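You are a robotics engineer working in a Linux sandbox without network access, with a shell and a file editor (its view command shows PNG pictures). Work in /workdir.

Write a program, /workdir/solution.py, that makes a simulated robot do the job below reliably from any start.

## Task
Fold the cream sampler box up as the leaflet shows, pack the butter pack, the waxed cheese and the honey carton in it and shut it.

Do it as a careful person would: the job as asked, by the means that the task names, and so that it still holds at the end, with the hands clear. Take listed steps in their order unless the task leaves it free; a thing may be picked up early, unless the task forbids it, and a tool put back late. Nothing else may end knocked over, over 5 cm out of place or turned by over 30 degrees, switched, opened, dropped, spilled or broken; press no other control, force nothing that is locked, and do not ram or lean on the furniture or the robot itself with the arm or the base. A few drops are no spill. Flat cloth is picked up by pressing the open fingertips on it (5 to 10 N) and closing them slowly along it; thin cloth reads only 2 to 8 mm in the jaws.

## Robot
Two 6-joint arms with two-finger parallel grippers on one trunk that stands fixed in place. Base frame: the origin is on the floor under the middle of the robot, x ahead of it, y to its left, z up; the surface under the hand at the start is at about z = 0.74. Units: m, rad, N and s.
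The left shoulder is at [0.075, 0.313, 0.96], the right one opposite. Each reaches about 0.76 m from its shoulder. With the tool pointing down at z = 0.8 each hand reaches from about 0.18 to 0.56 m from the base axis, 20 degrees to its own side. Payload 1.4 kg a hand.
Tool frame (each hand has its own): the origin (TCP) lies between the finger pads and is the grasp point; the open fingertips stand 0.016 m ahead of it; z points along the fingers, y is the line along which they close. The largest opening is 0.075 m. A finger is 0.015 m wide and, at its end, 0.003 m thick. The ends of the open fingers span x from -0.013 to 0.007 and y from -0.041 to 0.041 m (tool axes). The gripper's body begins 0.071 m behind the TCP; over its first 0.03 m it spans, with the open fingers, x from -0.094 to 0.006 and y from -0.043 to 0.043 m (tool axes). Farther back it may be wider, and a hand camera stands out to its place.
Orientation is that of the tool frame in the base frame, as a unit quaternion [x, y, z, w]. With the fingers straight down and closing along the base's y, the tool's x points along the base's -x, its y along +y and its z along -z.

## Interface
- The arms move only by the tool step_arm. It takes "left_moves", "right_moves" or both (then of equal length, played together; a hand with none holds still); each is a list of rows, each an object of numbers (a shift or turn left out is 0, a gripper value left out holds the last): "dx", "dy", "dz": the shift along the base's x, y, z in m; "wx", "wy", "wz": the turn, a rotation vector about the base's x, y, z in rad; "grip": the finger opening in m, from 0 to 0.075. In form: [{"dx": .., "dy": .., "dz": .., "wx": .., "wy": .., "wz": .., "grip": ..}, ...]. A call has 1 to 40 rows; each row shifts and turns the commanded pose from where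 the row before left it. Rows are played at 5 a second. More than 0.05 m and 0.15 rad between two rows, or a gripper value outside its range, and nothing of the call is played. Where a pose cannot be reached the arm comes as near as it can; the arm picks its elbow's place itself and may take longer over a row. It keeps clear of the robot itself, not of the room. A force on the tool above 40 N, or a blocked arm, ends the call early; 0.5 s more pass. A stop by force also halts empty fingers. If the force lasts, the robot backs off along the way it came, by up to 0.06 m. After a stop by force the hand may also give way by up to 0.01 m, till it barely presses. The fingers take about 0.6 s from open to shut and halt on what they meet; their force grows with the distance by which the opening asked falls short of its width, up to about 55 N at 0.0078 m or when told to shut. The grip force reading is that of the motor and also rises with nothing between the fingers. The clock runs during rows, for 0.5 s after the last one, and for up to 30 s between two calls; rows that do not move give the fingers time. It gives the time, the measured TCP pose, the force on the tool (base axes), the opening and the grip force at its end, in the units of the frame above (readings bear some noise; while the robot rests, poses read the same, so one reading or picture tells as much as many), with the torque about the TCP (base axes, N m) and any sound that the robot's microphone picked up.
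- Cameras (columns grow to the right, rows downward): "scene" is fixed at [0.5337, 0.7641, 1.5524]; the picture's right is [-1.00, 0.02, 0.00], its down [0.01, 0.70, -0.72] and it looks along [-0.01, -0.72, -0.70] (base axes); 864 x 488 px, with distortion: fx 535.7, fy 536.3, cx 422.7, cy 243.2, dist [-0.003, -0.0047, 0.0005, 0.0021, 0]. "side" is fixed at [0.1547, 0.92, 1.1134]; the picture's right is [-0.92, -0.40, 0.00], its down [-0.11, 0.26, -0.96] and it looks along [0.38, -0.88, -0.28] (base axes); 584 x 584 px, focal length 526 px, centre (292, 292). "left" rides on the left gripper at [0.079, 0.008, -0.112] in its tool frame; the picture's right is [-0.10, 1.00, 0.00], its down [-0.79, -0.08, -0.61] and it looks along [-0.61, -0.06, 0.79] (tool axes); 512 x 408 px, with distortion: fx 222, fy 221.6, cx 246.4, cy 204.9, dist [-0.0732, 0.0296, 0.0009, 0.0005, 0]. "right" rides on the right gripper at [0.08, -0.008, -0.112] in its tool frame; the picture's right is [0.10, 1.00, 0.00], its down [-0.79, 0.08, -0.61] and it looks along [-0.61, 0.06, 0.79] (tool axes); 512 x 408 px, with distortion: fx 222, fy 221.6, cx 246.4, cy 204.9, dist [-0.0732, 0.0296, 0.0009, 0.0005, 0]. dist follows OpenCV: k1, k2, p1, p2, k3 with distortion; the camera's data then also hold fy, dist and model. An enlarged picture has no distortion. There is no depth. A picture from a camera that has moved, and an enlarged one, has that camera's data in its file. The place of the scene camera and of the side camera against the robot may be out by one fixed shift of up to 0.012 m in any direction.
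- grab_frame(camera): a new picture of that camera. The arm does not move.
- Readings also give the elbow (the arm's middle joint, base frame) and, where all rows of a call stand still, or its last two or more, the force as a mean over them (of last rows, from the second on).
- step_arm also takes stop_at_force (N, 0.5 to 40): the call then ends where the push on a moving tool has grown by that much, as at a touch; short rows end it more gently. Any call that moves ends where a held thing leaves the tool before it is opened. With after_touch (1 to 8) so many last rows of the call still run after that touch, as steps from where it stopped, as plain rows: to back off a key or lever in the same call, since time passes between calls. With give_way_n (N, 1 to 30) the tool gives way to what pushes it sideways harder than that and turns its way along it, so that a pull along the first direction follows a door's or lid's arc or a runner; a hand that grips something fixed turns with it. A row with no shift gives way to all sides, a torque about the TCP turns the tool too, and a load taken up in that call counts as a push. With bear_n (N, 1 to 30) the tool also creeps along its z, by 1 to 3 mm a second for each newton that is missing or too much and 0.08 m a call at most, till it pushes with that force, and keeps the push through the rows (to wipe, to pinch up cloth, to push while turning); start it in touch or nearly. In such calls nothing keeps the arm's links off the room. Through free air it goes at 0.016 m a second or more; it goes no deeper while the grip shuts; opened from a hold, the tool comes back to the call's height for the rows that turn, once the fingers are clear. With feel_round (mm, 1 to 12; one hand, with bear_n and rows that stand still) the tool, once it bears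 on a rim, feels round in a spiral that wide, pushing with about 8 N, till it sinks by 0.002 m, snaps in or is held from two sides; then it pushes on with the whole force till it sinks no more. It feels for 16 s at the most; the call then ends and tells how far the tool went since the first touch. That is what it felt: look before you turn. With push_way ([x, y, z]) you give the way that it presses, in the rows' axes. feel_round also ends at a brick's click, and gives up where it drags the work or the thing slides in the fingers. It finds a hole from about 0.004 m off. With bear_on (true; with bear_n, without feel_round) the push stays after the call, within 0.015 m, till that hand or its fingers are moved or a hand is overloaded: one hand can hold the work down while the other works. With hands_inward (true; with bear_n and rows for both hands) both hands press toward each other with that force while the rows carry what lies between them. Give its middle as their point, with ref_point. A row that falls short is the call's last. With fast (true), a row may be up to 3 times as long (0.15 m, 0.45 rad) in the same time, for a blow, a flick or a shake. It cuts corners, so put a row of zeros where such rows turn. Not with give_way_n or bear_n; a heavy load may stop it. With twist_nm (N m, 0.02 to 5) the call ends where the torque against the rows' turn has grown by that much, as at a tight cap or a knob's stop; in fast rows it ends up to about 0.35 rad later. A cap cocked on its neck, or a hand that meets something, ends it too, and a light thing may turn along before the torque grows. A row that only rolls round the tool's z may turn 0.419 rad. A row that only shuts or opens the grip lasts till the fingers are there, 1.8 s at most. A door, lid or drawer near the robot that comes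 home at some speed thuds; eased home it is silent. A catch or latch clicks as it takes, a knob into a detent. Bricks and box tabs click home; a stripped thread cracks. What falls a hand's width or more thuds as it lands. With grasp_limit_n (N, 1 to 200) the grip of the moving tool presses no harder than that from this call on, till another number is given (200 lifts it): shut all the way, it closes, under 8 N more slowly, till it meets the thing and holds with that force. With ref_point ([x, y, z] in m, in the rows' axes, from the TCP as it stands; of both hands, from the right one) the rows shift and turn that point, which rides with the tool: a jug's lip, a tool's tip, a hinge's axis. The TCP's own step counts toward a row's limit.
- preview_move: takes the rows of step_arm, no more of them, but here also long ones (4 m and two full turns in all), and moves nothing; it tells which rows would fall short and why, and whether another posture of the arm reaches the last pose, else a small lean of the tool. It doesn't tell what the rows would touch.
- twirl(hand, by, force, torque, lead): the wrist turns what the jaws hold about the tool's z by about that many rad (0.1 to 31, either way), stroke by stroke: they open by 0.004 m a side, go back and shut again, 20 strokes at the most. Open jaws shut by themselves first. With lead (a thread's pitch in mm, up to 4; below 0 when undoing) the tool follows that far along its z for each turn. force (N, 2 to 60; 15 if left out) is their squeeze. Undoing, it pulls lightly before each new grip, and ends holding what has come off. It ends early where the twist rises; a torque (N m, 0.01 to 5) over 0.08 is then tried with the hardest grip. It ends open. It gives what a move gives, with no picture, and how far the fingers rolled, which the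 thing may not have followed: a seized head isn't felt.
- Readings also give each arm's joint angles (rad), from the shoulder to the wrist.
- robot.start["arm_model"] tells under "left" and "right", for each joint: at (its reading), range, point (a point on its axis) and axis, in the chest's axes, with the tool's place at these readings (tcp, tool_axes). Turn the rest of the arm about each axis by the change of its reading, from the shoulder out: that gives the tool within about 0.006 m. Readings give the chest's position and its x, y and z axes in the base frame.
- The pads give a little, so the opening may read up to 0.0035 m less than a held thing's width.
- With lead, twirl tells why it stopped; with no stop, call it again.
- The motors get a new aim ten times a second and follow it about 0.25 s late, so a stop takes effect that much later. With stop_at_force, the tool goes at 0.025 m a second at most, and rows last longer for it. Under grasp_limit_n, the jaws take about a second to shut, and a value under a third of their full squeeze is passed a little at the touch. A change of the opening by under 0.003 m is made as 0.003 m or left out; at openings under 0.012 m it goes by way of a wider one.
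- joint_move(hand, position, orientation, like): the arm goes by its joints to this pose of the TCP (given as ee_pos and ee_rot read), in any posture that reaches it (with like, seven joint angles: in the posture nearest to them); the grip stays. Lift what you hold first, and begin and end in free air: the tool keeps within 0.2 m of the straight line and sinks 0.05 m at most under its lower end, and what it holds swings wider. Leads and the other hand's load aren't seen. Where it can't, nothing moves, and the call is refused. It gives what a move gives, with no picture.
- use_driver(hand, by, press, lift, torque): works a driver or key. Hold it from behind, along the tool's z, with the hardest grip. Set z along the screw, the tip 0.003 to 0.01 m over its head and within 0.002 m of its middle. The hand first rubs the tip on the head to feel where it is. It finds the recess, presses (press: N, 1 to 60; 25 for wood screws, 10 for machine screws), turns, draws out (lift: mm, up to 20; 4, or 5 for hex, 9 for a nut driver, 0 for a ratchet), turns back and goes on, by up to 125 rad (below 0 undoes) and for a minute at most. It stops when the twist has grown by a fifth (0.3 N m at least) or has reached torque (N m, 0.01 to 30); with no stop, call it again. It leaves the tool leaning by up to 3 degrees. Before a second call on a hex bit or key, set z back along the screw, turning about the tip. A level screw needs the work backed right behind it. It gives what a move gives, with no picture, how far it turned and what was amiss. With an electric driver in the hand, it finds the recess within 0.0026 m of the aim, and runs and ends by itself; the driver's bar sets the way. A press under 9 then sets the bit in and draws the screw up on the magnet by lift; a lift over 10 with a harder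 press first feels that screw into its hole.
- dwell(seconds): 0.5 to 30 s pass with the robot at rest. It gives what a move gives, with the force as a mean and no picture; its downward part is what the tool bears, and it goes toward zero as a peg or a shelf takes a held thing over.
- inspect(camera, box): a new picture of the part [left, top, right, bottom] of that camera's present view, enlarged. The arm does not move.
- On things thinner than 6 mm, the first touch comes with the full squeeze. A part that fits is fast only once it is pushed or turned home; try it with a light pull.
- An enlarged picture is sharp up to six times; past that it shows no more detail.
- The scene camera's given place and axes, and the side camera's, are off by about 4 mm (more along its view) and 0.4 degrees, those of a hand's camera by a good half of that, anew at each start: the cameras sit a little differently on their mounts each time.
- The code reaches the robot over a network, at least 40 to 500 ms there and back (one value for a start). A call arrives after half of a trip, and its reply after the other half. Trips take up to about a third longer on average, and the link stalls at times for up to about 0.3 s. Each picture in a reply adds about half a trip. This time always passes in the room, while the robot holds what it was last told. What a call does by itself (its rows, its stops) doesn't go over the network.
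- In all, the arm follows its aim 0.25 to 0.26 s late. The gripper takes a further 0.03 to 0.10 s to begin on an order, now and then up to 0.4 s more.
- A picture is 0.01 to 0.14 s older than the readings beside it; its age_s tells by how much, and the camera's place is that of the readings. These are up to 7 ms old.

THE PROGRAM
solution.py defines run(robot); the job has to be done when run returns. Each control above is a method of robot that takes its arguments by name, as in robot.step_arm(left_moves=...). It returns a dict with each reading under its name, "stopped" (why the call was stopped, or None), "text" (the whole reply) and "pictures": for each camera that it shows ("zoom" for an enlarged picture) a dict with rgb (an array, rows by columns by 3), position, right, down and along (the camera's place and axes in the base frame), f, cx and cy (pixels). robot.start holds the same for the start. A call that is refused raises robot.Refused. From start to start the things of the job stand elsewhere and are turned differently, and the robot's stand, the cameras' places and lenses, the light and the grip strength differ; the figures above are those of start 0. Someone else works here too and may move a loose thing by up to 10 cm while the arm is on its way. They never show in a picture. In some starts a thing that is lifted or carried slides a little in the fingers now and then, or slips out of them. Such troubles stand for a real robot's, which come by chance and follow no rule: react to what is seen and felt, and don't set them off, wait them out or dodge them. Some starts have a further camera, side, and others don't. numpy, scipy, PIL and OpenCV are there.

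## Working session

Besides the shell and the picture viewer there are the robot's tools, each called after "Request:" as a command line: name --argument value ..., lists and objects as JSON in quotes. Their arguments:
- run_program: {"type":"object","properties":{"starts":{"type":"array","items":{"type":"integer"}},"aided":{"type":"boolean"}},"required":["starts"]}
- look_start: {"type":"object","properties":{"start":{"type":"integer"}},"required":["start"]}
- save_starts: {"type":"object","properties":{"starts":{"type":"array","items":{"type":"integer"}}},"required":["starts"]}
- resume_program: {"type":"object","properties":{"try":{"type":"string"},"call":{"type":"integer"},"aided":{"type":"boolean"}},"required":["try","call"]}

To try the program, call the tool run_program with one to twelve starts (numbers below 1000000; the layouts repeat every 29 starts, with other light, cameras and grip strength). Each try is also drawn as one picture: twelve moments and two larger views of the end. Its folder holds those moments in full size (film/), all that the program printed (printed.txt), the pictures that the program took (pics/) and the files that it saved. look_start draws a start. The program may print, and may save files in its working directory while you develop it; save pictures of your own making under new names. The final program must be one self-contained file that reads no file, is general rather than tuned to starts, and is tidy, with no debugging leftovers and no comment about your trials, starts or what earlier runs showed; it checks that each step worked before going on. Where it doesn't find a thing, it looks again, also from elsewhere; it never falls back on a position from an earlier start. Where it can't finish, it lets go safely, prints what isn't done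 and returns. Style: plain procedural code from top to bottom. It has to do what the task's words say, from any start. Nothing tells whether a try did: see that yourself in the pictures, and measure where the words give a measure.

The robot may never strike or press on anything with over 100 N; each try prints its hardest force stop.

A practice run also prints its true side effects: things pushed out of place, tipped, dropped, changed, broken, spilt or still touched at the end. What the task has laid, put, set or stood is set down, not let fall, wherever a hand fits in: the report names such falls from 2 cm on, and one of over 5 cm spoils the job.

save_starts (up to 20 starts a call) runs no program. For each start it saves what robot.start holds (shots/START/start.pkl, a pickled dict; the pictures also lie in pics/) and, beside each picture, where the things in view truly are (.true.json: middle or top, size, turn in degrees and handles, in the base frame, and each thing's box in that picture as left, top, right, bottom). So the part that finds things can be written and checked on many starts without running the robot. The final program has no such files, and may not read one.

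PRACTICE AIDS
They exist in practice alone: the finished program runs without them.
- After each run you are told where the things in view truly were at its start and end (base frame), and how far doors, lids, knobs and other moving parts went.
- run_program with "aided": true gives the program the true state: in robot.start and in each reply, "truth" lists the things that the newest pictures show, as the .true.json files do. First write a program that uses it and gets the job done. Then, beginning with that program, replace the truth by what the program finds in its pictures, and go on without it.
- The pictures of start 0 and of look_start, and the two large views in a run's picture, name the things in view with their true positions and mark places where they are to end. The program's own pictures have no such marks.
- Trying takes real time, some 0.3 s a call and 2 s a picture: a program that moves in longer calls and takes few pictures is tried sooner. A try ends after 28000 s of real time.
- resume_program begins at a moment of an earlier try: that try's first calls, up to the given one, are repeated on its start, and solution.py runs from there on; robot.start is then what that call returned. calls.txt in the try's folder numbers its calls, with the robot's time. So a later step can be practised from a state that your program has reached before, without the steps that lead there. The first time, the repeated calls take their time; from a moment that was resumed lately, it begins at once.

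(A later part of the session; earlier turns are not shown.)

```bash
cd /workdir; cat v/parts/1_arm.py; cat v/dev.py
```

```text
"""Fold the cream sampler box, pack the butter, the cheese and the honey in it, and shut it.

Lengths are in mm, forces in N and turns in degrees (joints in rad). The room frame has the axes of the base,
with heights counted from the table top. The box frame lies in the middle of the box's floor, with U toward the
lid and V to the left of that. The arms are soft, so a push is made by aiming past the place that is touched.
"""
import re
from types import SimpleNamespace as Record

import cv2
import numpy as np
from scipy.optimize import least_squares
from scipy.spatial.transform import Rotation

HANDS = ('left', 'right')
OTHER = {'left': 'right', 'right': 'left'}
SIGN = {'left': 1, 'right': -1}
U, V, UP = np.eye(3)
ZERO = np.zeros(3)
TABLE = np.array([0, 0, 740.0])
DOWN = np.diag([-1.0, 1.0, -1.0])
TIP = np.array([-3.0, 0.0, 16.0])

JOINTS = [0, 1, 3, 4, 5, 6]
STIFFNESS = np.array([80, 76, 67, 9.2, 9.2, 10]) * 1e3
FLEX = np.array([0, 0.6, 2.4, 8, 8.5, 0]) * 1e-6
# How an arm differs from its readings: joint offsets, flex, shift and tilt of its mount, and of its camera.
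IDEAL = np.zeros(24)
USUAL = np.r_[np.zeros(6), np.ones(6), np.zeros(12)]
SPREAD = np.r_[[0.02] * 3, [0.05] * 3, [0.4] * 6, 12, 5, 6, 0.01, 0.02, 0.005, [2.2] * 3, [0.003] * 3]

S = Record()


class Trouble(Exception):
    """A step did not go as planned."""


# ---------------------------------------------------------------- turns and frames

def rotation(vector):
    return Rotation.from_rotvec(vector).as_matrix()


def rotation_vector(matrix):
    return Rotation.from_matrix(matrix).as_rotvec()


def yaw(angle):
    return rotation(UP * np.radians(angle))


def wrap(angle, period=360):
    return (angle + period / 2) % period - period / 2


def swing(first, second, angle):
    """The direction that lies `angle` from the first direction toward the second."""
    return first * np.cos(np.radians(angle)) + second * np.sin(np.radians(angle))


def lean(toward, angle, turn):
    """The tool's turn with its upper end leant toward a level direction."""
    return rotation(np.cross(UP, toward) * np.radians(angle)) @ turn


def to_room(point):
    return np.r_[S.box[:2], 0] + yaw(S.box[2]) @ point


def to_box(point):
    return yaw(-S.box[2]) @ (point - np.r_[S.box[:2], 0])


def across(direction):
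    """Fingers down and closing along a direction of the box, with the camera on the robot's side."""
    closing = direction * np.sign((yaw(S.box[2]) @ direction)[1])
    return np.c_[np.cross(UP, closing), closing, -UP]


# ---------------------------------------------------------------- the arms

def read_arm_model(hand):
    model = S.robot.start['arm_model'][hand]
    chest = np.array(S.robot.start['chest position']) * 1000 - TABLE
    return Record(points=np.array(model['point'])[JOINTS] * 1000 + chest, axes=np.array(model['axis'])[JOINTS],
                  angles=np.array(model['at'])[JOINTS], limits=np.array(model['range'])[JOINTS].T,
                  tcp=np.array(model['tcp']) * 1000 + chest,
                  turn=Rotation.from_matrix(np.array(model['tool_axes']).T).as_matrix())


def links(hand, angles):
    """Joint points, joint axes, tool point and tool turn of the ideal arm."""
    arm = S.arm[hand]
    turn, shift, points, axes = np.eye(3), ZERO, [], []
    for point, axis, step in zip(arm.points, arm.axes, rotation(arm.axes * (angles - arm.angles)[:, None])):
        points.append(turn @ point + shift)
        axes.append(turn @ axis)
        shift, turn = shift + turn @ (point - step @ point), turn @ step
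    return np.array(points), np.array(axes), turn @ arm.tcp + shift, turn @ arm.turn


def tool_pose(hand, angles, errors, offset=ZERO):
    """Place of a point of the tool, the tool's turn and the Jacobian, for motor angles and the arm's errors."""
    points, axes, tcp, turn = links(hand, angles)
    masses = np.array([points[1] + points[2], points[2] + points[3], points[5] + tcp]) / 2
    weights = np.array([[10, 10, 12], [10, 10, 12], [0, 10, 12], [0, 0, 12], [0, 0, 12], [0, 0, 0]])
    load = np.sum(axes * np.cross(weights @ masses - weights.sum(1)[:, None] * points, -UP), 1)
    points, axes, tcp, turn = links(hand, angles + errors[:6] + errors[6:12] * FLEX * load)
    point, tilt = tcp + turn @ offset, rotation(errors[15:18])
    jacobian = np.vstack([np.cross(axes, point - points).T, axes.T])
    return points[0] + errors[12:15] + tilt @ (point - points[0]), tilt @ turn, jacobian


def solve_arm(hand, point, turn, angles, errors, offset=ZERO, margin=0.05):
    """Motor angles that put the tool's point in place, turned as nearly as they can; and the turn they miss."""
    low, high = S.arm[hand].limits + margin * np.array([[1, 1, 11, 1, 1, 1], [-1] * 6])
    scale = np.array([1, 1, 1, 30, 30, 30])
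    angles = np.clip(angles, low, high)
    for _ in range(40):
        now, now_turn, jacobian = tool_pose(hand, angles, errors, offset)
        miss = np.r_[point - now, rotation_vector(turn @ now_turn.T)]
        free = np.ones(6, bool)
        for _ in range(3):
            rows = jacobian * scale[:, None] * free
            change = np.linalg.solve(rows.T @ rows + 2 * np.eye(6), rows.T @ (miss * scale))
            stuck = ((angles <= low) & (change < 0)) | ((angles >= high) & (change > 0))
            if not stuck.any():
                break
            free &= ~stuck
        angles = np.clip(angles + change / max(1, abs(change).max() / 0.2), low, high)
        if abs(change).max() < 1e-4:
            break
    return angles, np.degrees(np.linalg.norm(miss[3:])) + np.linalg.norm(miss[:3])


def out_of_reach(hand, point, turn):
    """By about how many degrees the hand would miss a pose of its fingertips."""
    return solve_arm(hand, point, turn, np.array([0, 0.5, 1.4, 1.2, 1.57, 0]), S.errors[hand], TIP)[1]


def call(control, **arguments):
    S.reading = getattr(S.robot, control)(**arguments)
    S.heard += str(S.reading.get('heard') or '')
    return S.reading


def camera_place(shot):
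    return (np.array(shot['position']) * 1000 - TABLE,
            Rotation.from_matrix(np.c_[shot['right'], shot['down'], shot['along']]).as_matrix())


def read_mount(hand):
    """Place and axes of a hand's camera in its tool frame, as the robot gives them."""
    (tcp, turn), (eye, axes) = read_pose(hand), camera_place(S.robot.start['pictures'][hand])
    return turn.T @ (eye - tcp), turn.T @ axes


def read_pose(hand):
    return (np.array(S.reading[hand + '_ee_pos']) * 1000 - TABLE,
            Rotation.from_quat(S.reading[hand + '_ee_rot']).as_matrix())


def motor_angles(hand, pose=None):
    """The motor angles at which the ideal arm has a pose, or else the pose that was last read."""
    near = np.array(S.reading[hand + '_joint angles'])[JOINTS]
    return solve_arm(hand, *(pose or read_pose(hand)), near, IDEAL, margin=0)[0]


def width(hand):
    return S.reading[hand + '_width'] * 1000


def finger_offset(jaw, grip):
    return TIP + V * jaw * grip / 2


def fingertip(hand):
    """Where the fingertip that is being guided truly is, in the box frame."""
    aim = S.aim[hand]
    offset, angles = finger_offset(aim.jaw, aim.grip), motor_angles(hand)
    jacobian = tool_pose(hand, angles, S.errors[hand], offset)[2]
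    return to_box(tool_pose(hand, angles - FLEX * (aim.push @ jacobian[:3]), S.errors[hand], offset)[0])


# ---------------------------------------------------------------- moving

def way(point=None, turn=None, grip=None, push=None, finger=ZERO):
    """A way point of the fingertips in the room; with `finger`, of the one fingertip that lies on that side."""
    return Record(point=point, turn=turn, grip=grip, push=push, finger=finger)


def at(point=None, turn=None, grip=None, push=None, finger=ZERO):
    """A way point given in the box frame."""
    axes = yaw(S.box[2])
    return way(None if point is None else to_room(point), None if turn is None else axes @ turn, grip,
               None if push is None else axes @ push, axes @ finger)


WAIT = [way()]


def aim_at_motors(hand, angles, grip):
    """Take up that the hand is now told to be at these motor angles."""
    tcp, turn, _ = tool_pose(hand, angles, S.errors[hand])
    S.aim[hand] = Record(tcp=tcp, turn=turn, grip=grip, push=ZERO, jaw=0, angles=angles,
                         sent=tool_pose(hand, angles, IDEAL)[:2])


def leg(aim, goal):
    """Start and end of the stretch from an aim to a way point; what the way point leaves out stays."""
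    turn = aim.turn if goal.turn is None else goal.turn
    jaw = aim.jaw if goal.point is None else np.sign(round(turn[:, 1] @ goal.finger, 3))
    start = aim.tcp + aim.turn @ finger_offset(jaw, aim.grip)
    return Record(aim=aim, jaw=jaw, start=start, shift=ZERO if goal.point is None else goal.point - start,
                  spin=rotation_vector(turn @ aim.turn.T), grip=0 if goal.grip is None else goal.grip - aim.grip,
                  push=ZERO if goal.push is None else goal.push - aim.push)


def aim_along(hand, stretch, part, angles):
    """The aim at a part of a stretch, with the pose that must be sent to be there and to push as wanted."""
    point, turn = stretch.start + part * stretch.shift, rotation(part * stretch.spin) @ stretch.aim.turn
    grip, push = stretch.aim.grip + part * stretch.grip, stretch.aim.push + part * stretch.push
    offset = finger_offset(stretch.jaw, grip)
    angles, _ = solve_arm(hand, point, turn, angles, S.errors[hand], offset)
    reached, _, jacobian = tool_pose(hand, angles, S.errors[hand], offset)
    if np.linalg.norm(reached - point) > 5:
        raise Trouble(f'the {hand} hand cannot reach there')
    wound = np.clip(angles + push @ jacobian[:3] / STIFFNESS, *(S.arm[hand].limits + [[0.03], [-0.03]]))
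    return Record(tcp=point - turn @ offset, turn=turn, grip=grip, push=push, jaw=stretch.jaw, angles=angles,
                  sent=links(hand, wound)[2:])


def rows_between(before, after):
    """For each hand, the rows that lead from one aim to the next."""
    steps = {hand: np.r_[(after[hand].sent[0] - before[hand].sent[0]) / 1000,
                         rotation_vector(after[hand].sent[1] @ before[hand].sent[1].T)] for hand in HANDS}
    pieces = 1 + int(max(max(np.linalg.norm(step[:3]) / 0.048, np.linalg.norm(step[3:]) / 0.148)
                         for step in steps.values()))
    return {hand: pieces * [dict(zip(('dx', 'dy', 'dz', 'wx', 'wy', 'wz'), (steps[hand] / pieces).tolist()),
                                 grip=float(np.clip(after[hand].grip, 0, 75)) / 1000)] for hand in HANDS}


def play(plan, hands, options):
    """Lead the hands through a list of aims. Card that slides out of the fingers is no reason to stop."""
    while plan:
        rows, reached, before = {hand: [] for hand in HANDS}, [], S.aim
        for number, aims in enumerate(plan):
            more = rows_between(before, aims)
            if len(reached) + len(more['left']) > 40:
                break
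            rows = {hand: rows[hand] + more[hand] for hand in HANDS}
            reached, before = reached + [number] * len(more['left']), aims
        reply = call('step_arm', **{hand + '_moves': rows[hand] for hand in hands}, **options)
        short = {key: value for key, value in reply.items() if 'reach' in key}
        ended = reply['stopped'] or ''.join(short.values())
        row = re.search(r'row (\d+)', ended)
        done = reached[int(row[1]) - 1 if row else -1]
        S.aim = dict(plan[done])
        for hand in HANDS:
            if reply['stopped'] or any(key.startswith(hand) for key in short):
                aim_at_motors(hand, motor_angles(hand), width(hand))
                S.adrift.add(hand)
        if ended and (S.carrying or 'held thing' not in ended):
            raise Trouble(ended)
        plan, hands = (plan[done:], HANDS) if ended else (plan[done + 1:], hands)


def move(hand, path, other=(), step=30, ramp=3, **options):
    """Lead a hand through way points, and the other hand in time with it; at most `step` and `ramp` a row."""
    paths = {hand: list(path), OTHER[hand]: list(other)} if other else {hand: list(path)}
    aims, plan = S.aim, []
    for index in range(max(map(len, paths.values()))):
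        stretches = {name: leg(aims[name], (paths[name][index:] + WAIT)[0]) for name in paths}
        count = int(np.ceil(max(max(np.linalg.norm(s.shift) / step, np.linalg.norm(s.spin) / 0.13,
                                    np.linalg.norm(s.push) / ramp, 1) for s in stretches.values())))
        for row in range(1, count + 1):
            aims = aims | {name: aim_along(name, stretches[name], row / count, aims[name].angles) for name in paths}
            plan.append(aims)
    play(plan, list(paths), options)


def travel(hand, goal, height=None):
    """Go to a way point through free air: up, over the box, and down."""
    aim = S.aim[hand]
    height = box_height() + 55 if height is None else height
    start = aim.tcp + aim.turn @ TIP
    start, end = np.r_[start[:2], max(start[2], height)], np.r_[goal.point[:2], max(goal.point[2], height)]
    path = [way(push=ZERO)] * bool(aim.push.any()) + [way(start)]
    if hand in S.adrift:
        move(hand, path, ramp=7)
        reset_arm(hand)
        return travel(hand, goal, height)
    if np.linalg.norm(rotation_vector(goal.turn @ aim.turn.T)) > 1.7:
        middle = (start + end) / 2
        outward = middle - S.arm[hand].points[0]
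        path.append(way(middle, yaw(np.degrees(np.arctan2(outward[1], outward[0]))) @ DOWN))
    move(hand, path + [way(end, goal.turn, goal.grip, finger=goal.finger), goal], step=40, ramp=7)


def rest_place(hand):
    return np.array([290, SIGN[hand] * 340, 230.0])


def stand_by(hand):
    if np.linalg.norm(S.aim[hand].tcp - rest_place(hand)) > 40:
        travel(hand, way(rest_place(hand), DOWN))


def reset_arm(hand):
    """Bring a hand to its place of rest by its joints, after which it is known what it has been told."""
    angles, _ = solve_arm(hand, rest_place(hand), DOWN, np.array([0, 0.5, 1.4, 1.2, 1.57, 0]), IDEAL, TIP)
    _, _, tcp, turn = links(hand, angles)
    call('joint_move', hand=hand, position=((tcp + TABLE) / 1000).tolist(),
         orientation=Rotation.from_matrix(turn).as_quat().tolist(), like=np.insert(angles, 2, 0).tolist())
    aim_at_motors(hand, angles, width(hand))
    S.adrift.discard(hand)


def let_go():
    """Open the hands and draw them out along their fingers, the one that holds the card down last."""
    S.carrying = False
    for hand in sorted(HANDS, key=lambda name: -width(name) - S.aim[name].tcp[2] / 100):
        for _ in range(3):
            try:
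                grip = min(width(hand) + 30, 75) if width(hand) > 1 else 0
                move(hand, [way(push=ZERO), way(grip=grip)] + 2 * WAIT, ramp=7, grasp_limit_n=200)
                aim = S.aim[hand]
                point = aim.tcp + aim.turn @ TIP
                if point[2] < 200:
                    point = point - 60 * aim.turn[:, 2]
                    move(hand, [way(point), way(np.r_[point[:2], max(point[2], box_height() + 40, 120)])], step=20)
                break
            except Trouble:
                continue
    for hand in sorted(HANDS, key=lambda name: -SIGN[name] * S.aim[name].tcp[1]):
        reset_arm(hand)

"""dev harness: wraps the robot, logs truth against estimates, checkpoints"""
import sys,pickle,glob,os,time,traceback,copy,numpy as np
sys.path.insert(0,'/workdir/v')
import main as M
S=M.S
np.set_printoptions(precision=1,suppress=True,linewidth=220)
SH={'right side':'Rs','left side':'Ls','right front ear':'Rfe','left front ear':'Lfe','right back ear':'Rbe','left back ear':'Lbe','front wall':'fw','wall top':'wt','inner wall':'iw','back wall':'bw','lid':'lid','right lid wing':'Rw','left lid wing':'Lw','lid flap':'fl','right wing':'Rw','left wing':'Lw','flap':'fl'}
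D=M.Record(n=0,truth={},f=None,t=None,ang={},gauge=np.zeros(3),step='')
def log(*a): print(*a,file=D.f,flush=True)
def tbox():
    t=D.truth.get('cream sampler box'); return np.array([t['centre'][0]*1000,t['centre'][1]*1000,t['yaw']+90]) if t else np.zeros(3)
def angs(a,keys=None): return ' '.join(f'{k}={v:.0f}' for k,v in a.items() if abs(v)>1.5 and (keys is None or k in keys))
class Proxy:
    def __init__(s,r): s._r=r; s.start=r.start; s.Refused=r.Refused; s.note(r.start)
    def note(s,r):
        for t in r.get('truth') or []:
            D.truth[t['name']]=t
            if 'now' in t: D.ang[SH[t['name'][18:]]]=t['now']
    def __getattr__(s,k):
        def f(**kw):
            D.n+=1
            try: r=getattr(s._r,k)(**kw)
            except s.Refused as e: log(D.n,'REFUSED',k,e); raise
            s.note(r)
            for key in r:
                if 'reach' in key or key=='heard' or (key=='stopped' and r[key]): log(' ',D.n,'*',where(),key,r[key])
            return r
        return f
def where():
    st=[f for f in traceback.extract_stack() if not f.filename.endswith('dev.py') and f.name not in('call','play','move','travel','picture','look','attempt')]
    return f'{st[-1].name}:{st[-1].lineno}'
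def wrapf(name,after):
    f=getattr(M,name)
    def g(*a,**k):
        r=f(*a,**k); after(r,*a,**k); return r
    g.__name__=name; setattr(M,name,g)
def after_move(r,hand,path,other=(),**k):
    o=f'{D.n} {where()}'
    for h in ([hand,M.OTHER[hand]] if other else [hand]):
        a=S.aim[h]; tip=M.fingertip(h); want=M.to_box(a.tcp+a.turn@M.finger_offset(a.jaw,a.grip))
        o+=f" {h[0].upper()}{tip} e{want-tip} F{M.yaw(-S.box[2])@S.reading[h+'_contact_force']} w{M.width(h):.1f}"
    b=tbox()+D.gauge; t=D.truth.get('cream sampler box',{})
    ch={k:v for k,v in D.ang.items() if abs(v-D.last.get(k,0))>1.5}; D.last.update(ch)
    print(o,'box',M.to_box(np.r_[b[:2],0])[:2],round(M.wrap(b[2]-S.box[2])),*([f"tilt{t['tilt']}"] if t.get('tilt') else []),' '.join(f'{k}={v:.0f}' for k,v in ch.items()),file=D.t,flush=True)
def after_box(r,view,loose=()):
    d=S.box-tbox()-D.gauge; d[2]=M.wrap(d[2]); est={SH[k]:v for k,v in S.creases.items()}
    log(' ',D.n,'box',view.hand[0],'ok' if r else 'FAIL',f'{D.fit.share:.2f}/{D.fit.count}',S.box,'err',d,' '.join(f'{k}={est[k]:.0f}/{D.ang.get(k,0):.0f}' for k in est if abs(est[k]-D.ang.get(k,0))>6 or k in [SH[x] for x in loose]))
def after_cal(r,rounds):
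    D.gauge=S.box-tbox(); D.gauge[2]=M.wrap(D.gauge[2]); log(' ',D.n,'cal',r,'gauge',D.gauge)
def after_item(r,name):
    t=D.truth[name]; log(' ',D.n,name[:6],S.items[name],'err',S.items[name][:2]-D.gauge[:2]-np.array(t['centre'][:2])*1000,round(M.wrap(S.items[name][2]-t.get('yaw',0),M.ITEMS[name].period)))
def items():
    b=tbox(); o=''
    for n in M.ITEMS:
        t=D.truth.get(n)
        if t: o+=f" {n[:3]}{M.yaw(-b[2])@(np.array(t['centre'])*1000-np.r_[b[:2],740])}"+(f"tilt{t['tilt']}" if t.get('tilt') else '')
    return o
def install():
    wrapf('move',after_move); wrapf('locate_box',after_box); wrapf('calibrate',after_cal); wrapf('watch_item',after_item)
    wrapf('fit_outline',lambda r,*a:setattr(D,'fit',r))
    wrapf('locate_blank',lambda r,v,*a:r or log(' ',D.n,'blank FAIL',v.hand,D.fit.share,D.fit.count))
    wrapf('map_table',lambda r:(log('  near',S.near,'far',S.far),[after_item(0,n) for n in M.ITEMS]))
    M.print=lambda *a:log(' ',D.n,'!!',*a)
def save():
    st={k:v for k,v in vars(S).items() if k not in('robot','reading','watched')}; st['reading']={k:v for k,v in S.reading.items() if k!='pictures'}
    st['rounds']=[[M.Record(**{k:v for k,v in vars(f).items() if k not in('green','warm','pale','bright','table','card')}) for f in r] for r in S.rounds]
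    pickle.dump((st,{k:v for k,v in vars(D).items() if k not in('f','t','fit')}),open(f'ck_{D.n}.pkl','wb'))
def once(step,*a):
    try: step(*a); return True
    except M.Trouble as e: log(' ',D.n,'!!',e); return False
def run(robot,resume=None,first=0,last=99,steps=None,single=False):
    D.f=open('log.txt','w'); D.t=open('trace.txt','w'); D.last={}; install(); px=Proxy(robot)
    try:
        if robot.start['time']>0:
            for f in sorted(glob.glob('/workdir/runs/*/ck_*.pkl'))[::-1]:
                st,d=pickle.load(open(f,'rb'))
                if abs(st['reading']['time']-robot.start['time'])<.11 and all(np.allclose(st['reading'][k],robot.start[k],atol=2e-3) for k in('left_ee_pos','right_ee_pos')): break
            else: raise Exception('no checkpoint')
            if not first: first=[int(l.split()[1]) for l in open(os.path.dirname(f)+'/log.txt') if l.startswith('==') and f" n={d['n']} " in l][0]+1
            vars(S).update(st); vars(D).update(d); S.robot=px; S.adrift=getattr(S,'adrift',set()); S.carrying=False
        else: M.begin(px); M.let_go()
        for i,(name,*step) in list(enumerate(steps or M.STEPS))[first:last+1]:
            t=time.process_time(); ok=(once if single else M.attempt)(*step); save()
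            log(f'== {i} {name} {"ok" if ok else "FAILED"} n={D.n} t={S.reading["time"]:.0f} cpu={time.process_time()-t:.0f}',tbox(),angs(D.ang),items() if 'pack' in name or 'shut' in name else '')
            if not ok: break
    except Exception: log(traceback.format_exc()[-1500:])
```

```bash
cd /workdir; python v/sh.py 089; python v/sh.py 089 t roll_inner_wall crease_wall_top raise_front
```

```text
# 089_start8
  323 box r ok 0.98/211 [352.3 -54.1 448.5] err [-1.5 -0.7  0.4] fw=-1/1 Ls=73/80
  327 box l ok 1.00/207 [353.3 -54.4 448.1] err [-0.5 -1.   0.1] wt=5/0 Ls=73/80
  338 box l ok 0.99/208 [354.4 -45.5 447.7] err [-1.3 -1.1 -0.4] wt=17/12 Ls=73/80
  360 !! the rolled wall is not in the fingers
== 11 the front wall FAILED n=360 t=695 cpu=1 [347. -45.  88.] Rbe=95 Rfe=80 Rs=83 Lbe=94 fw=11 Ls=78 wt=63 iw=3 Lfe=80 
# 089_start8
341 raise_front:1124 R[-192.9 -1.1 33.4] e[1.4 1.1 -1.9] F[0.6 1.9 0.8] w40.1 box [1.2 -1.3] 0
342 raise_front:1125 R[-145. 1.1 3.1] e[-1.5 -1.1 1.4] F[-1.3 -1. -1.3] w40.3 box [1.2 -1.3] 0 wt=14 iw=2
343 raise_front:1126 R[-135.4 0.4 23.4] e[-3.9 -0.4 -2.1] F[0.5 -0.8 -1.6] w2.2 box [1.2 -1.3] 0 fw=8 wt=25 iw=9
345 raise_front:1133 R[-63.4 2.6 76.5] e[4.7 -2.6 4.9] F[-3.9 0.6 -1.9] w1.9 box [0.2 -1.3] 0 Rfe=88 Rs=82 fw=81 Ls=78 wt=20 iw=5 Lfe=87
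346 raise_front:1134 R[-118.5 0.1 62.] e[-0.5 -0.1 -0.3] F[0.9 2.7 0.6] w13.9 box [0.2 -1.3] 0 Rfe=80 fw=40 wt=15 iw=3 Lfe=80
347 crease_wall_top:1142 R[-103.9 -0.4 36.7] e[0.2 0.4 -1.7] F[-0.1 0.3 1.7] w13.9 box [0.2 -1.3] 0
348 crease_wall_top:1143 R[-104.3 -0.3 36.3] e[0.6 0.3 -1.3] F[0. 0. 0.6] w2.4 box [0.2 -1.3] 0 fw=42 wt=13 iw=1
349 crease_wall_top:1144 R[-112.6 0.2 4.4] e[-3.8 -0.2 -1.2] F[-1.4 2.9 9.6] w2.4 box [0.2 -1.3] 0 Rfe=91 Rs=83 fw=-0 wt=106 iw=11
351 crease_wall_top:1146 R[-122. 2.9 91.3] e[0.5 -2.9 3.2] F[0.7 -0.9 -1.4] w18.2 box [0.2 -1.3] 0 Rfe=80 fw=12 wt=64 iw=2
352 roll_inner_wall:1152 R[-156.8 0.1 94.3] e[0.3 -0.1 -2.3] F[0.2 -1. 1.5] w0.0 box [0.2 -1.3] 0
353 roll_inner_wall:1153 R[-150.8 -0.9 57.8] e[1.9 0.9 -2.3] F[-1.2 -0.1 2.] w0.0 box [0.2 -1.3] 0
354 roll_inner_wall:1154 R[-30.3 2.3 48.5] e[3.8 -2.3 11.] F[-1.5 1.7 -1.] w0.0 box [0.2 -1.3] 0 fw=21
355 roll_inner_wall:1159 R[-32.3 4.8 45.1] e[5.8 -4.8 14.4] F[0.2 -0.5 -0.1] w60.2 box [0.2 -1.3] 0
```

```bash
cd /workdir; cat v/parts/9_run.py; cat v/parts/5_lid.py; ls runs/089*; ls runs/089*/film runs/089*/pics
```

```text
# ---------------------------------------------------------------- the job

def begin(robot):
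    S.robot, S.reading, S.heard, S.carrying = robot, robot.start, '', False
    S.arm = {hand: read_arm_model(hand) for hand in HANDS}
    S.mount = {hand: read_mount(hand) for hand in HANDS}
    S.errors = {hand: USUAL for hand in HANDS}
    S.tint = {hand: (1, 1, 120) for hand in HANDS}
    S.aim, S.adrift, S.items, S.rounds = {}, set(), {}, []
    S.box, S.creases = np.array([450.0, 0, 0]), dict.fromkeys(CREASES, 0.0)
    S.near, S.far = 0, 900
    for hand in HANDS:
        aim_at_motors(hand, motor_angles(hand), width(hand))


def attempt(step, *arguments):
    """Do a step; where it goes wrong, let go and do it anew. Tell whether it was done."""
    for _ in range(4):
        try:
            step(*arguments)
            return True
        except (Trouble, S.robot.Refused) as trouble:
            print(f'{step.__name__}: {trouble}')
            let_go()
    return False


STEPS = [('finding the box and the things', survey),
         ('making room', clear_table),
         ('laying the box square', square_blank),
         ('measuring the box', learn_arms, SECOND_LOOKS),
         ('the right side', fold_side, 'right'),
         ('the left side', fold_side, 'left'),
         ('the right back ear', fold_back_ear, 'right'),
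         ('the left back ear', fold_back_ear, 'left'),
         ('turning the box', turn_box, CROSSWISE),
         ('the left front ear', fold_front_ear, 'left'),
         ('the right front ear', fold_front_ear, 'right'),
         ('the front wall', fold_front),
         ('the back wall', raise_back),
         ('the flap', fold_flap),
         ('turning the box back', lambda: turn_box(lengthwise())),
         ('the left wing', fold_wing, 'left'),
         ('the right wing', fold_wing, 'right'),
         *((f'packing the {name}', pack, name) for name in SLOTS),
         ('turning the box for shutting', turn_box, CROSSWISE),
         ('shutting the box', shut)]


def run(robot):
    begin(robot)
    let_go()
    for number, (_, *step) in enumerate(STEPS):
        if not attempt(*step):
            print('Not done:', ', '.join(name for name, *_ in STEPS[number:]))
            return
    stand_by('left')
    print('The box is folded, packed and shut.')
# ---------------------------------------------------------------- folding the lid

BACK = np.array([66.5, 0, 1.5])
GRIP_ON_FRONT = np.array([-63.0, 0, 35])


def on_lid(wall, lid, reach, outside=0):
    """A point on the lid, for the angles of the back wall and of the lid."""
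    return (BACK + 51.3 * swing(U, UP, wall) + reach * swing(U, UP, wall + lid)
            + outside * swing(U, UP, wall + lid - 90))


def lid_turn(angle):
    return lean(U, angle, across(U))


def grip_front_wall():
    stand_by('left')
    travel('right', at(GRIP_ON_FRONT + 40 * UP, lid_turn(0), 36))
    move('right', [at(GRIP_ON_FRONT)], step=15)
    pinch('right', 'front wall', 5, 13)


def raise_back():
    """Lift the box to get a finger under the lid, and raise back wall and lid, which then stay off the table."""
    watch_box('right', ['back wall'])
    if S.creases['back wall'] + S.creases['lid'] > 9:
        return
    grip_front_wall()
    travel('left', at(305 * U + 60 * UP, lid_turn(48), 0))
    move('right', [at(GRIP_ON_FRONT + 14 * UP, lid_turn(-7), push=UP)] + WAIT)
    move('left', [at(302 * U + 8 * UP), at(260 * U + 8 * UP)], step=15)

    def under(angle):
        return at(on_lid(angle, 0, 142), lid_turn(np.interp(angle, (10, 60), (50, 60))), push=swing(UP, -U, angle))

    move('left', [under(5), under(10)], [at(GRIP_ON_FRONT, lid_turn(0), push=ZERO), at(push=-6 * UP)])
    move('left', [under(angle) for angle in range(15, 61, 5)] + 3 * WAIT)
    move('left', [under(angle) for angle in range(60, 11, -8)] + [at(312 * U + 40 * UP, push=ZERO)], [at(push=ZERO)])
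    move('right', [at(grip=36)] + 2 * WAIT + [at(GRIP_ON_FRONT + 60 * UP)])
    expect('left', {'back wall': 16}, 8)


def fold_rim(hand, hinge, out, held, tilt, top):
    """Slip a finger under a wing or the flap, pin the lid to the table with the other hand, and sweep it over."""
    def over_lid(angle, push=ZERO):
        point = on_lid(angle, 0, held[0] - 117.8) + held[1] * V + 1.5 * UP
        return at(point, lean(-out, tilt, across(out)), 0, push)

    other = OTHER[hand]
    stand_by(other)
    slip_under(hand, hinge, out, 29)
    travel(other, over_lid(45))
    move(other, [over_lid(angle) for angle in (35, 25, 15, 8)] + [over_lid(0, -3 * UP), at(push=-20 * UP)],
         step=9, ramp=6)
    sweep(hand, hinge, out, 29, top, 12)
    move(other, [at(push=ZERO)] + [over_lid(angle) for angle in (10, 20, 30, 40, 50)], ramp=8)


def fold_flap():
    """Fold the flap only a little past square: it must stay springy to hold the lid shut."""
    watch_box('left', ['flap'])
    for top in (102, 114):
        if S.creases['flap'] < 48:
            fold_rim('left', 240 * U + 1.5 * UP, U, (170, 0), 25, top)
            expect('right', {'flap': 55}, 25)


def fold_wing(hand):
    """Fold a wing flat on the lid, so that it rests just past square."""
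    name, out = hand + ' wing', SIGN[hand] * V
    watch_box(hand, [name])
    if S.creases[name] < 85:
        fold_rim(hand, 190 * U + 97.3 * out + 1.5 * UP, out, (172, -35 * SIGN[hand]), 15, 168)
        expect(OTHER[hand], {name: 99}, 14)


# ---------------------------------------------------------------- packing

# For each thing: where across the box it is let down, and where it is then slid to.
SLOTS = {'butter pack': (0, 0), 'waxed cheese': (60, 54), 'honey carton': (-60, -53)}


def seen_in_slot(view, name):
    """Whether a thing's colour spans most of the place where it belongs in the box."""
    low, high = ITEMS[name].warm
    colour = ((view.warm < 0.62) & (view.pale > 0.7) if name == 'waxed cheese'
              else (view.warm > low) & (view.warm < high) & (view.pale < 0.74))
    disc = np.array([radius * swing(U, V, angle) for radius in range(10, 30, 2) for angle in range(0, 360, 6)])
    pixels = project(view, to_room(np.array([3, SLOTS[name][1], 35])) + disc[None])
    seen = disc[sample(colour, pixels)[0] > 0.5, :2]
    return len(seen) > 40 and cv2.contourArea(cv2.convexHull(np.float32(seen))) > 1400


def pack(name):
    """Bring a thing to the side of the box, lift it over the wall and set it into its place."""
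    if seen_in_slot(watch_box('left', target=ZERO), name):
        return
    hand = watch_item(name)
    final = wrap(S.box[2]) - (0 if name == 'butter pack' else SIGN[hand] * 90)
    beside, above, end = (to_room(np.array([3, side, 14])) for side in (SIGN[hand] * 170, *SLOTS[name]))
    fetch(hand, name, beside, final)
    move(hand, [way(beside + 58 * UP), way(above + 58 * UP), way(above + 44 * UP)] + WAIT, step=20)
    move(hand, [way(above), way(end), way(end - UP, push=-UP)] + WAIT, step=7)
    put_down(hand, name)
    if not seen_in_slot(watch_box(hand, target=ZERO), name):
        raise Trouble(f'the {name} is not in its place')


# ---------------------------------------------------------------- shutting

def on_flap(wall, lid, flap, reach):
    return on_lid(wall, lid, 122.2) + reach * swing(U, UP, wall + lid + flap) + 1.5 * swing(U, UP, wall + lid + flap - 90)


def raised(slope):
    """The angles of back wall and lid at a slope of the lid: the wall gives first, until it stands upright."""
    wall = min(slope - S.creases['lid'], 90)
    return wall, slope - wall


def stand_lid_up():
    """Raise the back wall and the lid from behind; while they lie low, the box is held by its front wall for that."""
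    def behind(slope, force):
        return at(on_lid(*raised(slope), max(70, 102 - 0.62 * slope), 3), lid_turn(55), push=force * swing(UP, -U, slope))

    low = S.creases['back wall'] + S.creases['lid'] < 60
    if low:
        grip_front_wall()
        travel('left', at(295 * U + 60 * UP, lid_turn(55), 0))
        move('left', [at(280 * U + 20 * UP), at(200 * U + 16 * UP)], [at(push=-5 * UP)])
        move('left', [behind(*stage) for stage in ((20, 1), (35, 1), (50, 1), (65, 1.5), (80, 1.5), (100, 2), (115, 3))]
             + WAIT, [at(push=2 * U - 5 * UP)], step=15)
        move('left', [behind(107, 1)], [at(push=ZERO)])
        move('right', [at(grip=28)] + 2 * WAIT + [at(GRIP_ON_FRONT + 40 * UP), at(-105 * U + 130 * UP)])
    else:
        travel('left', at(190 * U + 110 * UP, lid_turn(55), 0))
        move('left', [behind(slope, 1) for slope in (80, 95, 107)], step=10)
    travel('right', at(on_flap(*raised(104), S.creases['flap'], 26) + 25 * UP, lid_turn(0), 40, finger=-U), 220)


def back_the_box():
    """Bear the lid halfway down by its flap, and set the left fingers behind the box, on the table and at the wall."""
    move('right', [at(on_flap(*raised(slope), flap, 27), push=-down * UP, finger=-U) for slope, flap, down
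                   in ((104, S.creases['flap'], 0), (118, 60, 1.5), (128, 62, 1.7), (137, 64, 1.7))] + WAIT, step=10)
    move('left', [at(125 * U + 120 * UP, push=ZERO), at(150 * U + 30 * UP, lid_turn(38), 70, finger=U),
                  at(138 * U + 10 * UP, finger=U)], step=20)
    move('left', [at(120 * U + 6 * UP, finger=U), at(120 * U, push=-3 * UP, finger=U), at(push=-15 * UP)], step=7)


def lower_lid(*stages):
    """Lead one finger on the lid and one on the flap through stages, pushing as they lag; give the height left."""
    for lid, flap, reach, inward in stages:
        rear = on_lid(90, lid, 70, 1.5)
        span = rear - on_flap(90, lid, flap, reach) - inward * U
        turn, push = lid_turn(-np.degrees(np.arctan2(span[2], span[0]))), yaw(-S.box[2]) @ S.aim['right'].push
        for _ in range(3):
            move('right', [at(rear, turn, np.linalg.norm(span), push, U)] + WAIT, step=8, ramp=1.5)
            lag = rear - fingertip('right')
            push = np.clip(push + (0.13, 0, 0.4) * lag, (0, 0, -13), (6, 0, -1.5))
            if abs(lag[0]) < 2 and abs(lag[2]) < 4:
                break
    return -lag[2]


def tuck_flap():
    """Bend the flap in as the lid comes down; where it lands on the front wall, rise and bend it farther."""
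    lower_lid((54, 78, 28, 1), (58, 92, 28, 2))
    for inward in (4, 7, 10):
        lower_lid((62, 100, 28, inward), (66, 104, 28, inward), (69, 104, 28, inward), (72, 102, 27, inward))
        if lower_lid((76, 100, 23, inward), (81, 97, 14, inward / 2)) < 7:
            lower_lid((86, 93, 5, -3), (90, 90, -4, -5))
            return
        move('right', [at(push=3 * U - 2 * UP)])
    raise Trouble('the flap does not go in')


def shut():
    """Shut the lid with its flap inside the front wall, and see that it stays shut."""
    watch_box('right', ['back wall', 'lid'])
    stand_lid_up()
    back_the_box()
    S.creases.update({'back wall': 50, 'lid': 45})
    tuck_flap()
    move('right', 5 * WAIT + [at(push=ZERO), at(10 * U + 125 * UP, finger=U), at(-140 * U + 220 * UP)], step=20, ramp=8)
    move('left', [at(push=ZERO), at(160 * U + 30 * UP, finger=U), at(280 * U + 200 * UP)], ramp=8)
    call('dwell', seconds=10)
    expect('left', {'back wall': 90, 'lid': 90}, 8)


calls.txt
ck_360.pkl
film
film.png
log.txt
pics
printed.txt
solution.py
trace.txt
runs/089_start8/film:
00_604s.png
01_604s.png
02_637s.png
03_637s.png
04_637s.png
05_637s.png
06_673s.png
07_673s.png
08_673s.png
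09_673s.png
10_695s.png
11_695s.png

runs/089_start8/pics:
368_right.json
368_right.png
371_right.json
371_right.png
375_left.json
375_left.png
386_left.json
386_left.png
```

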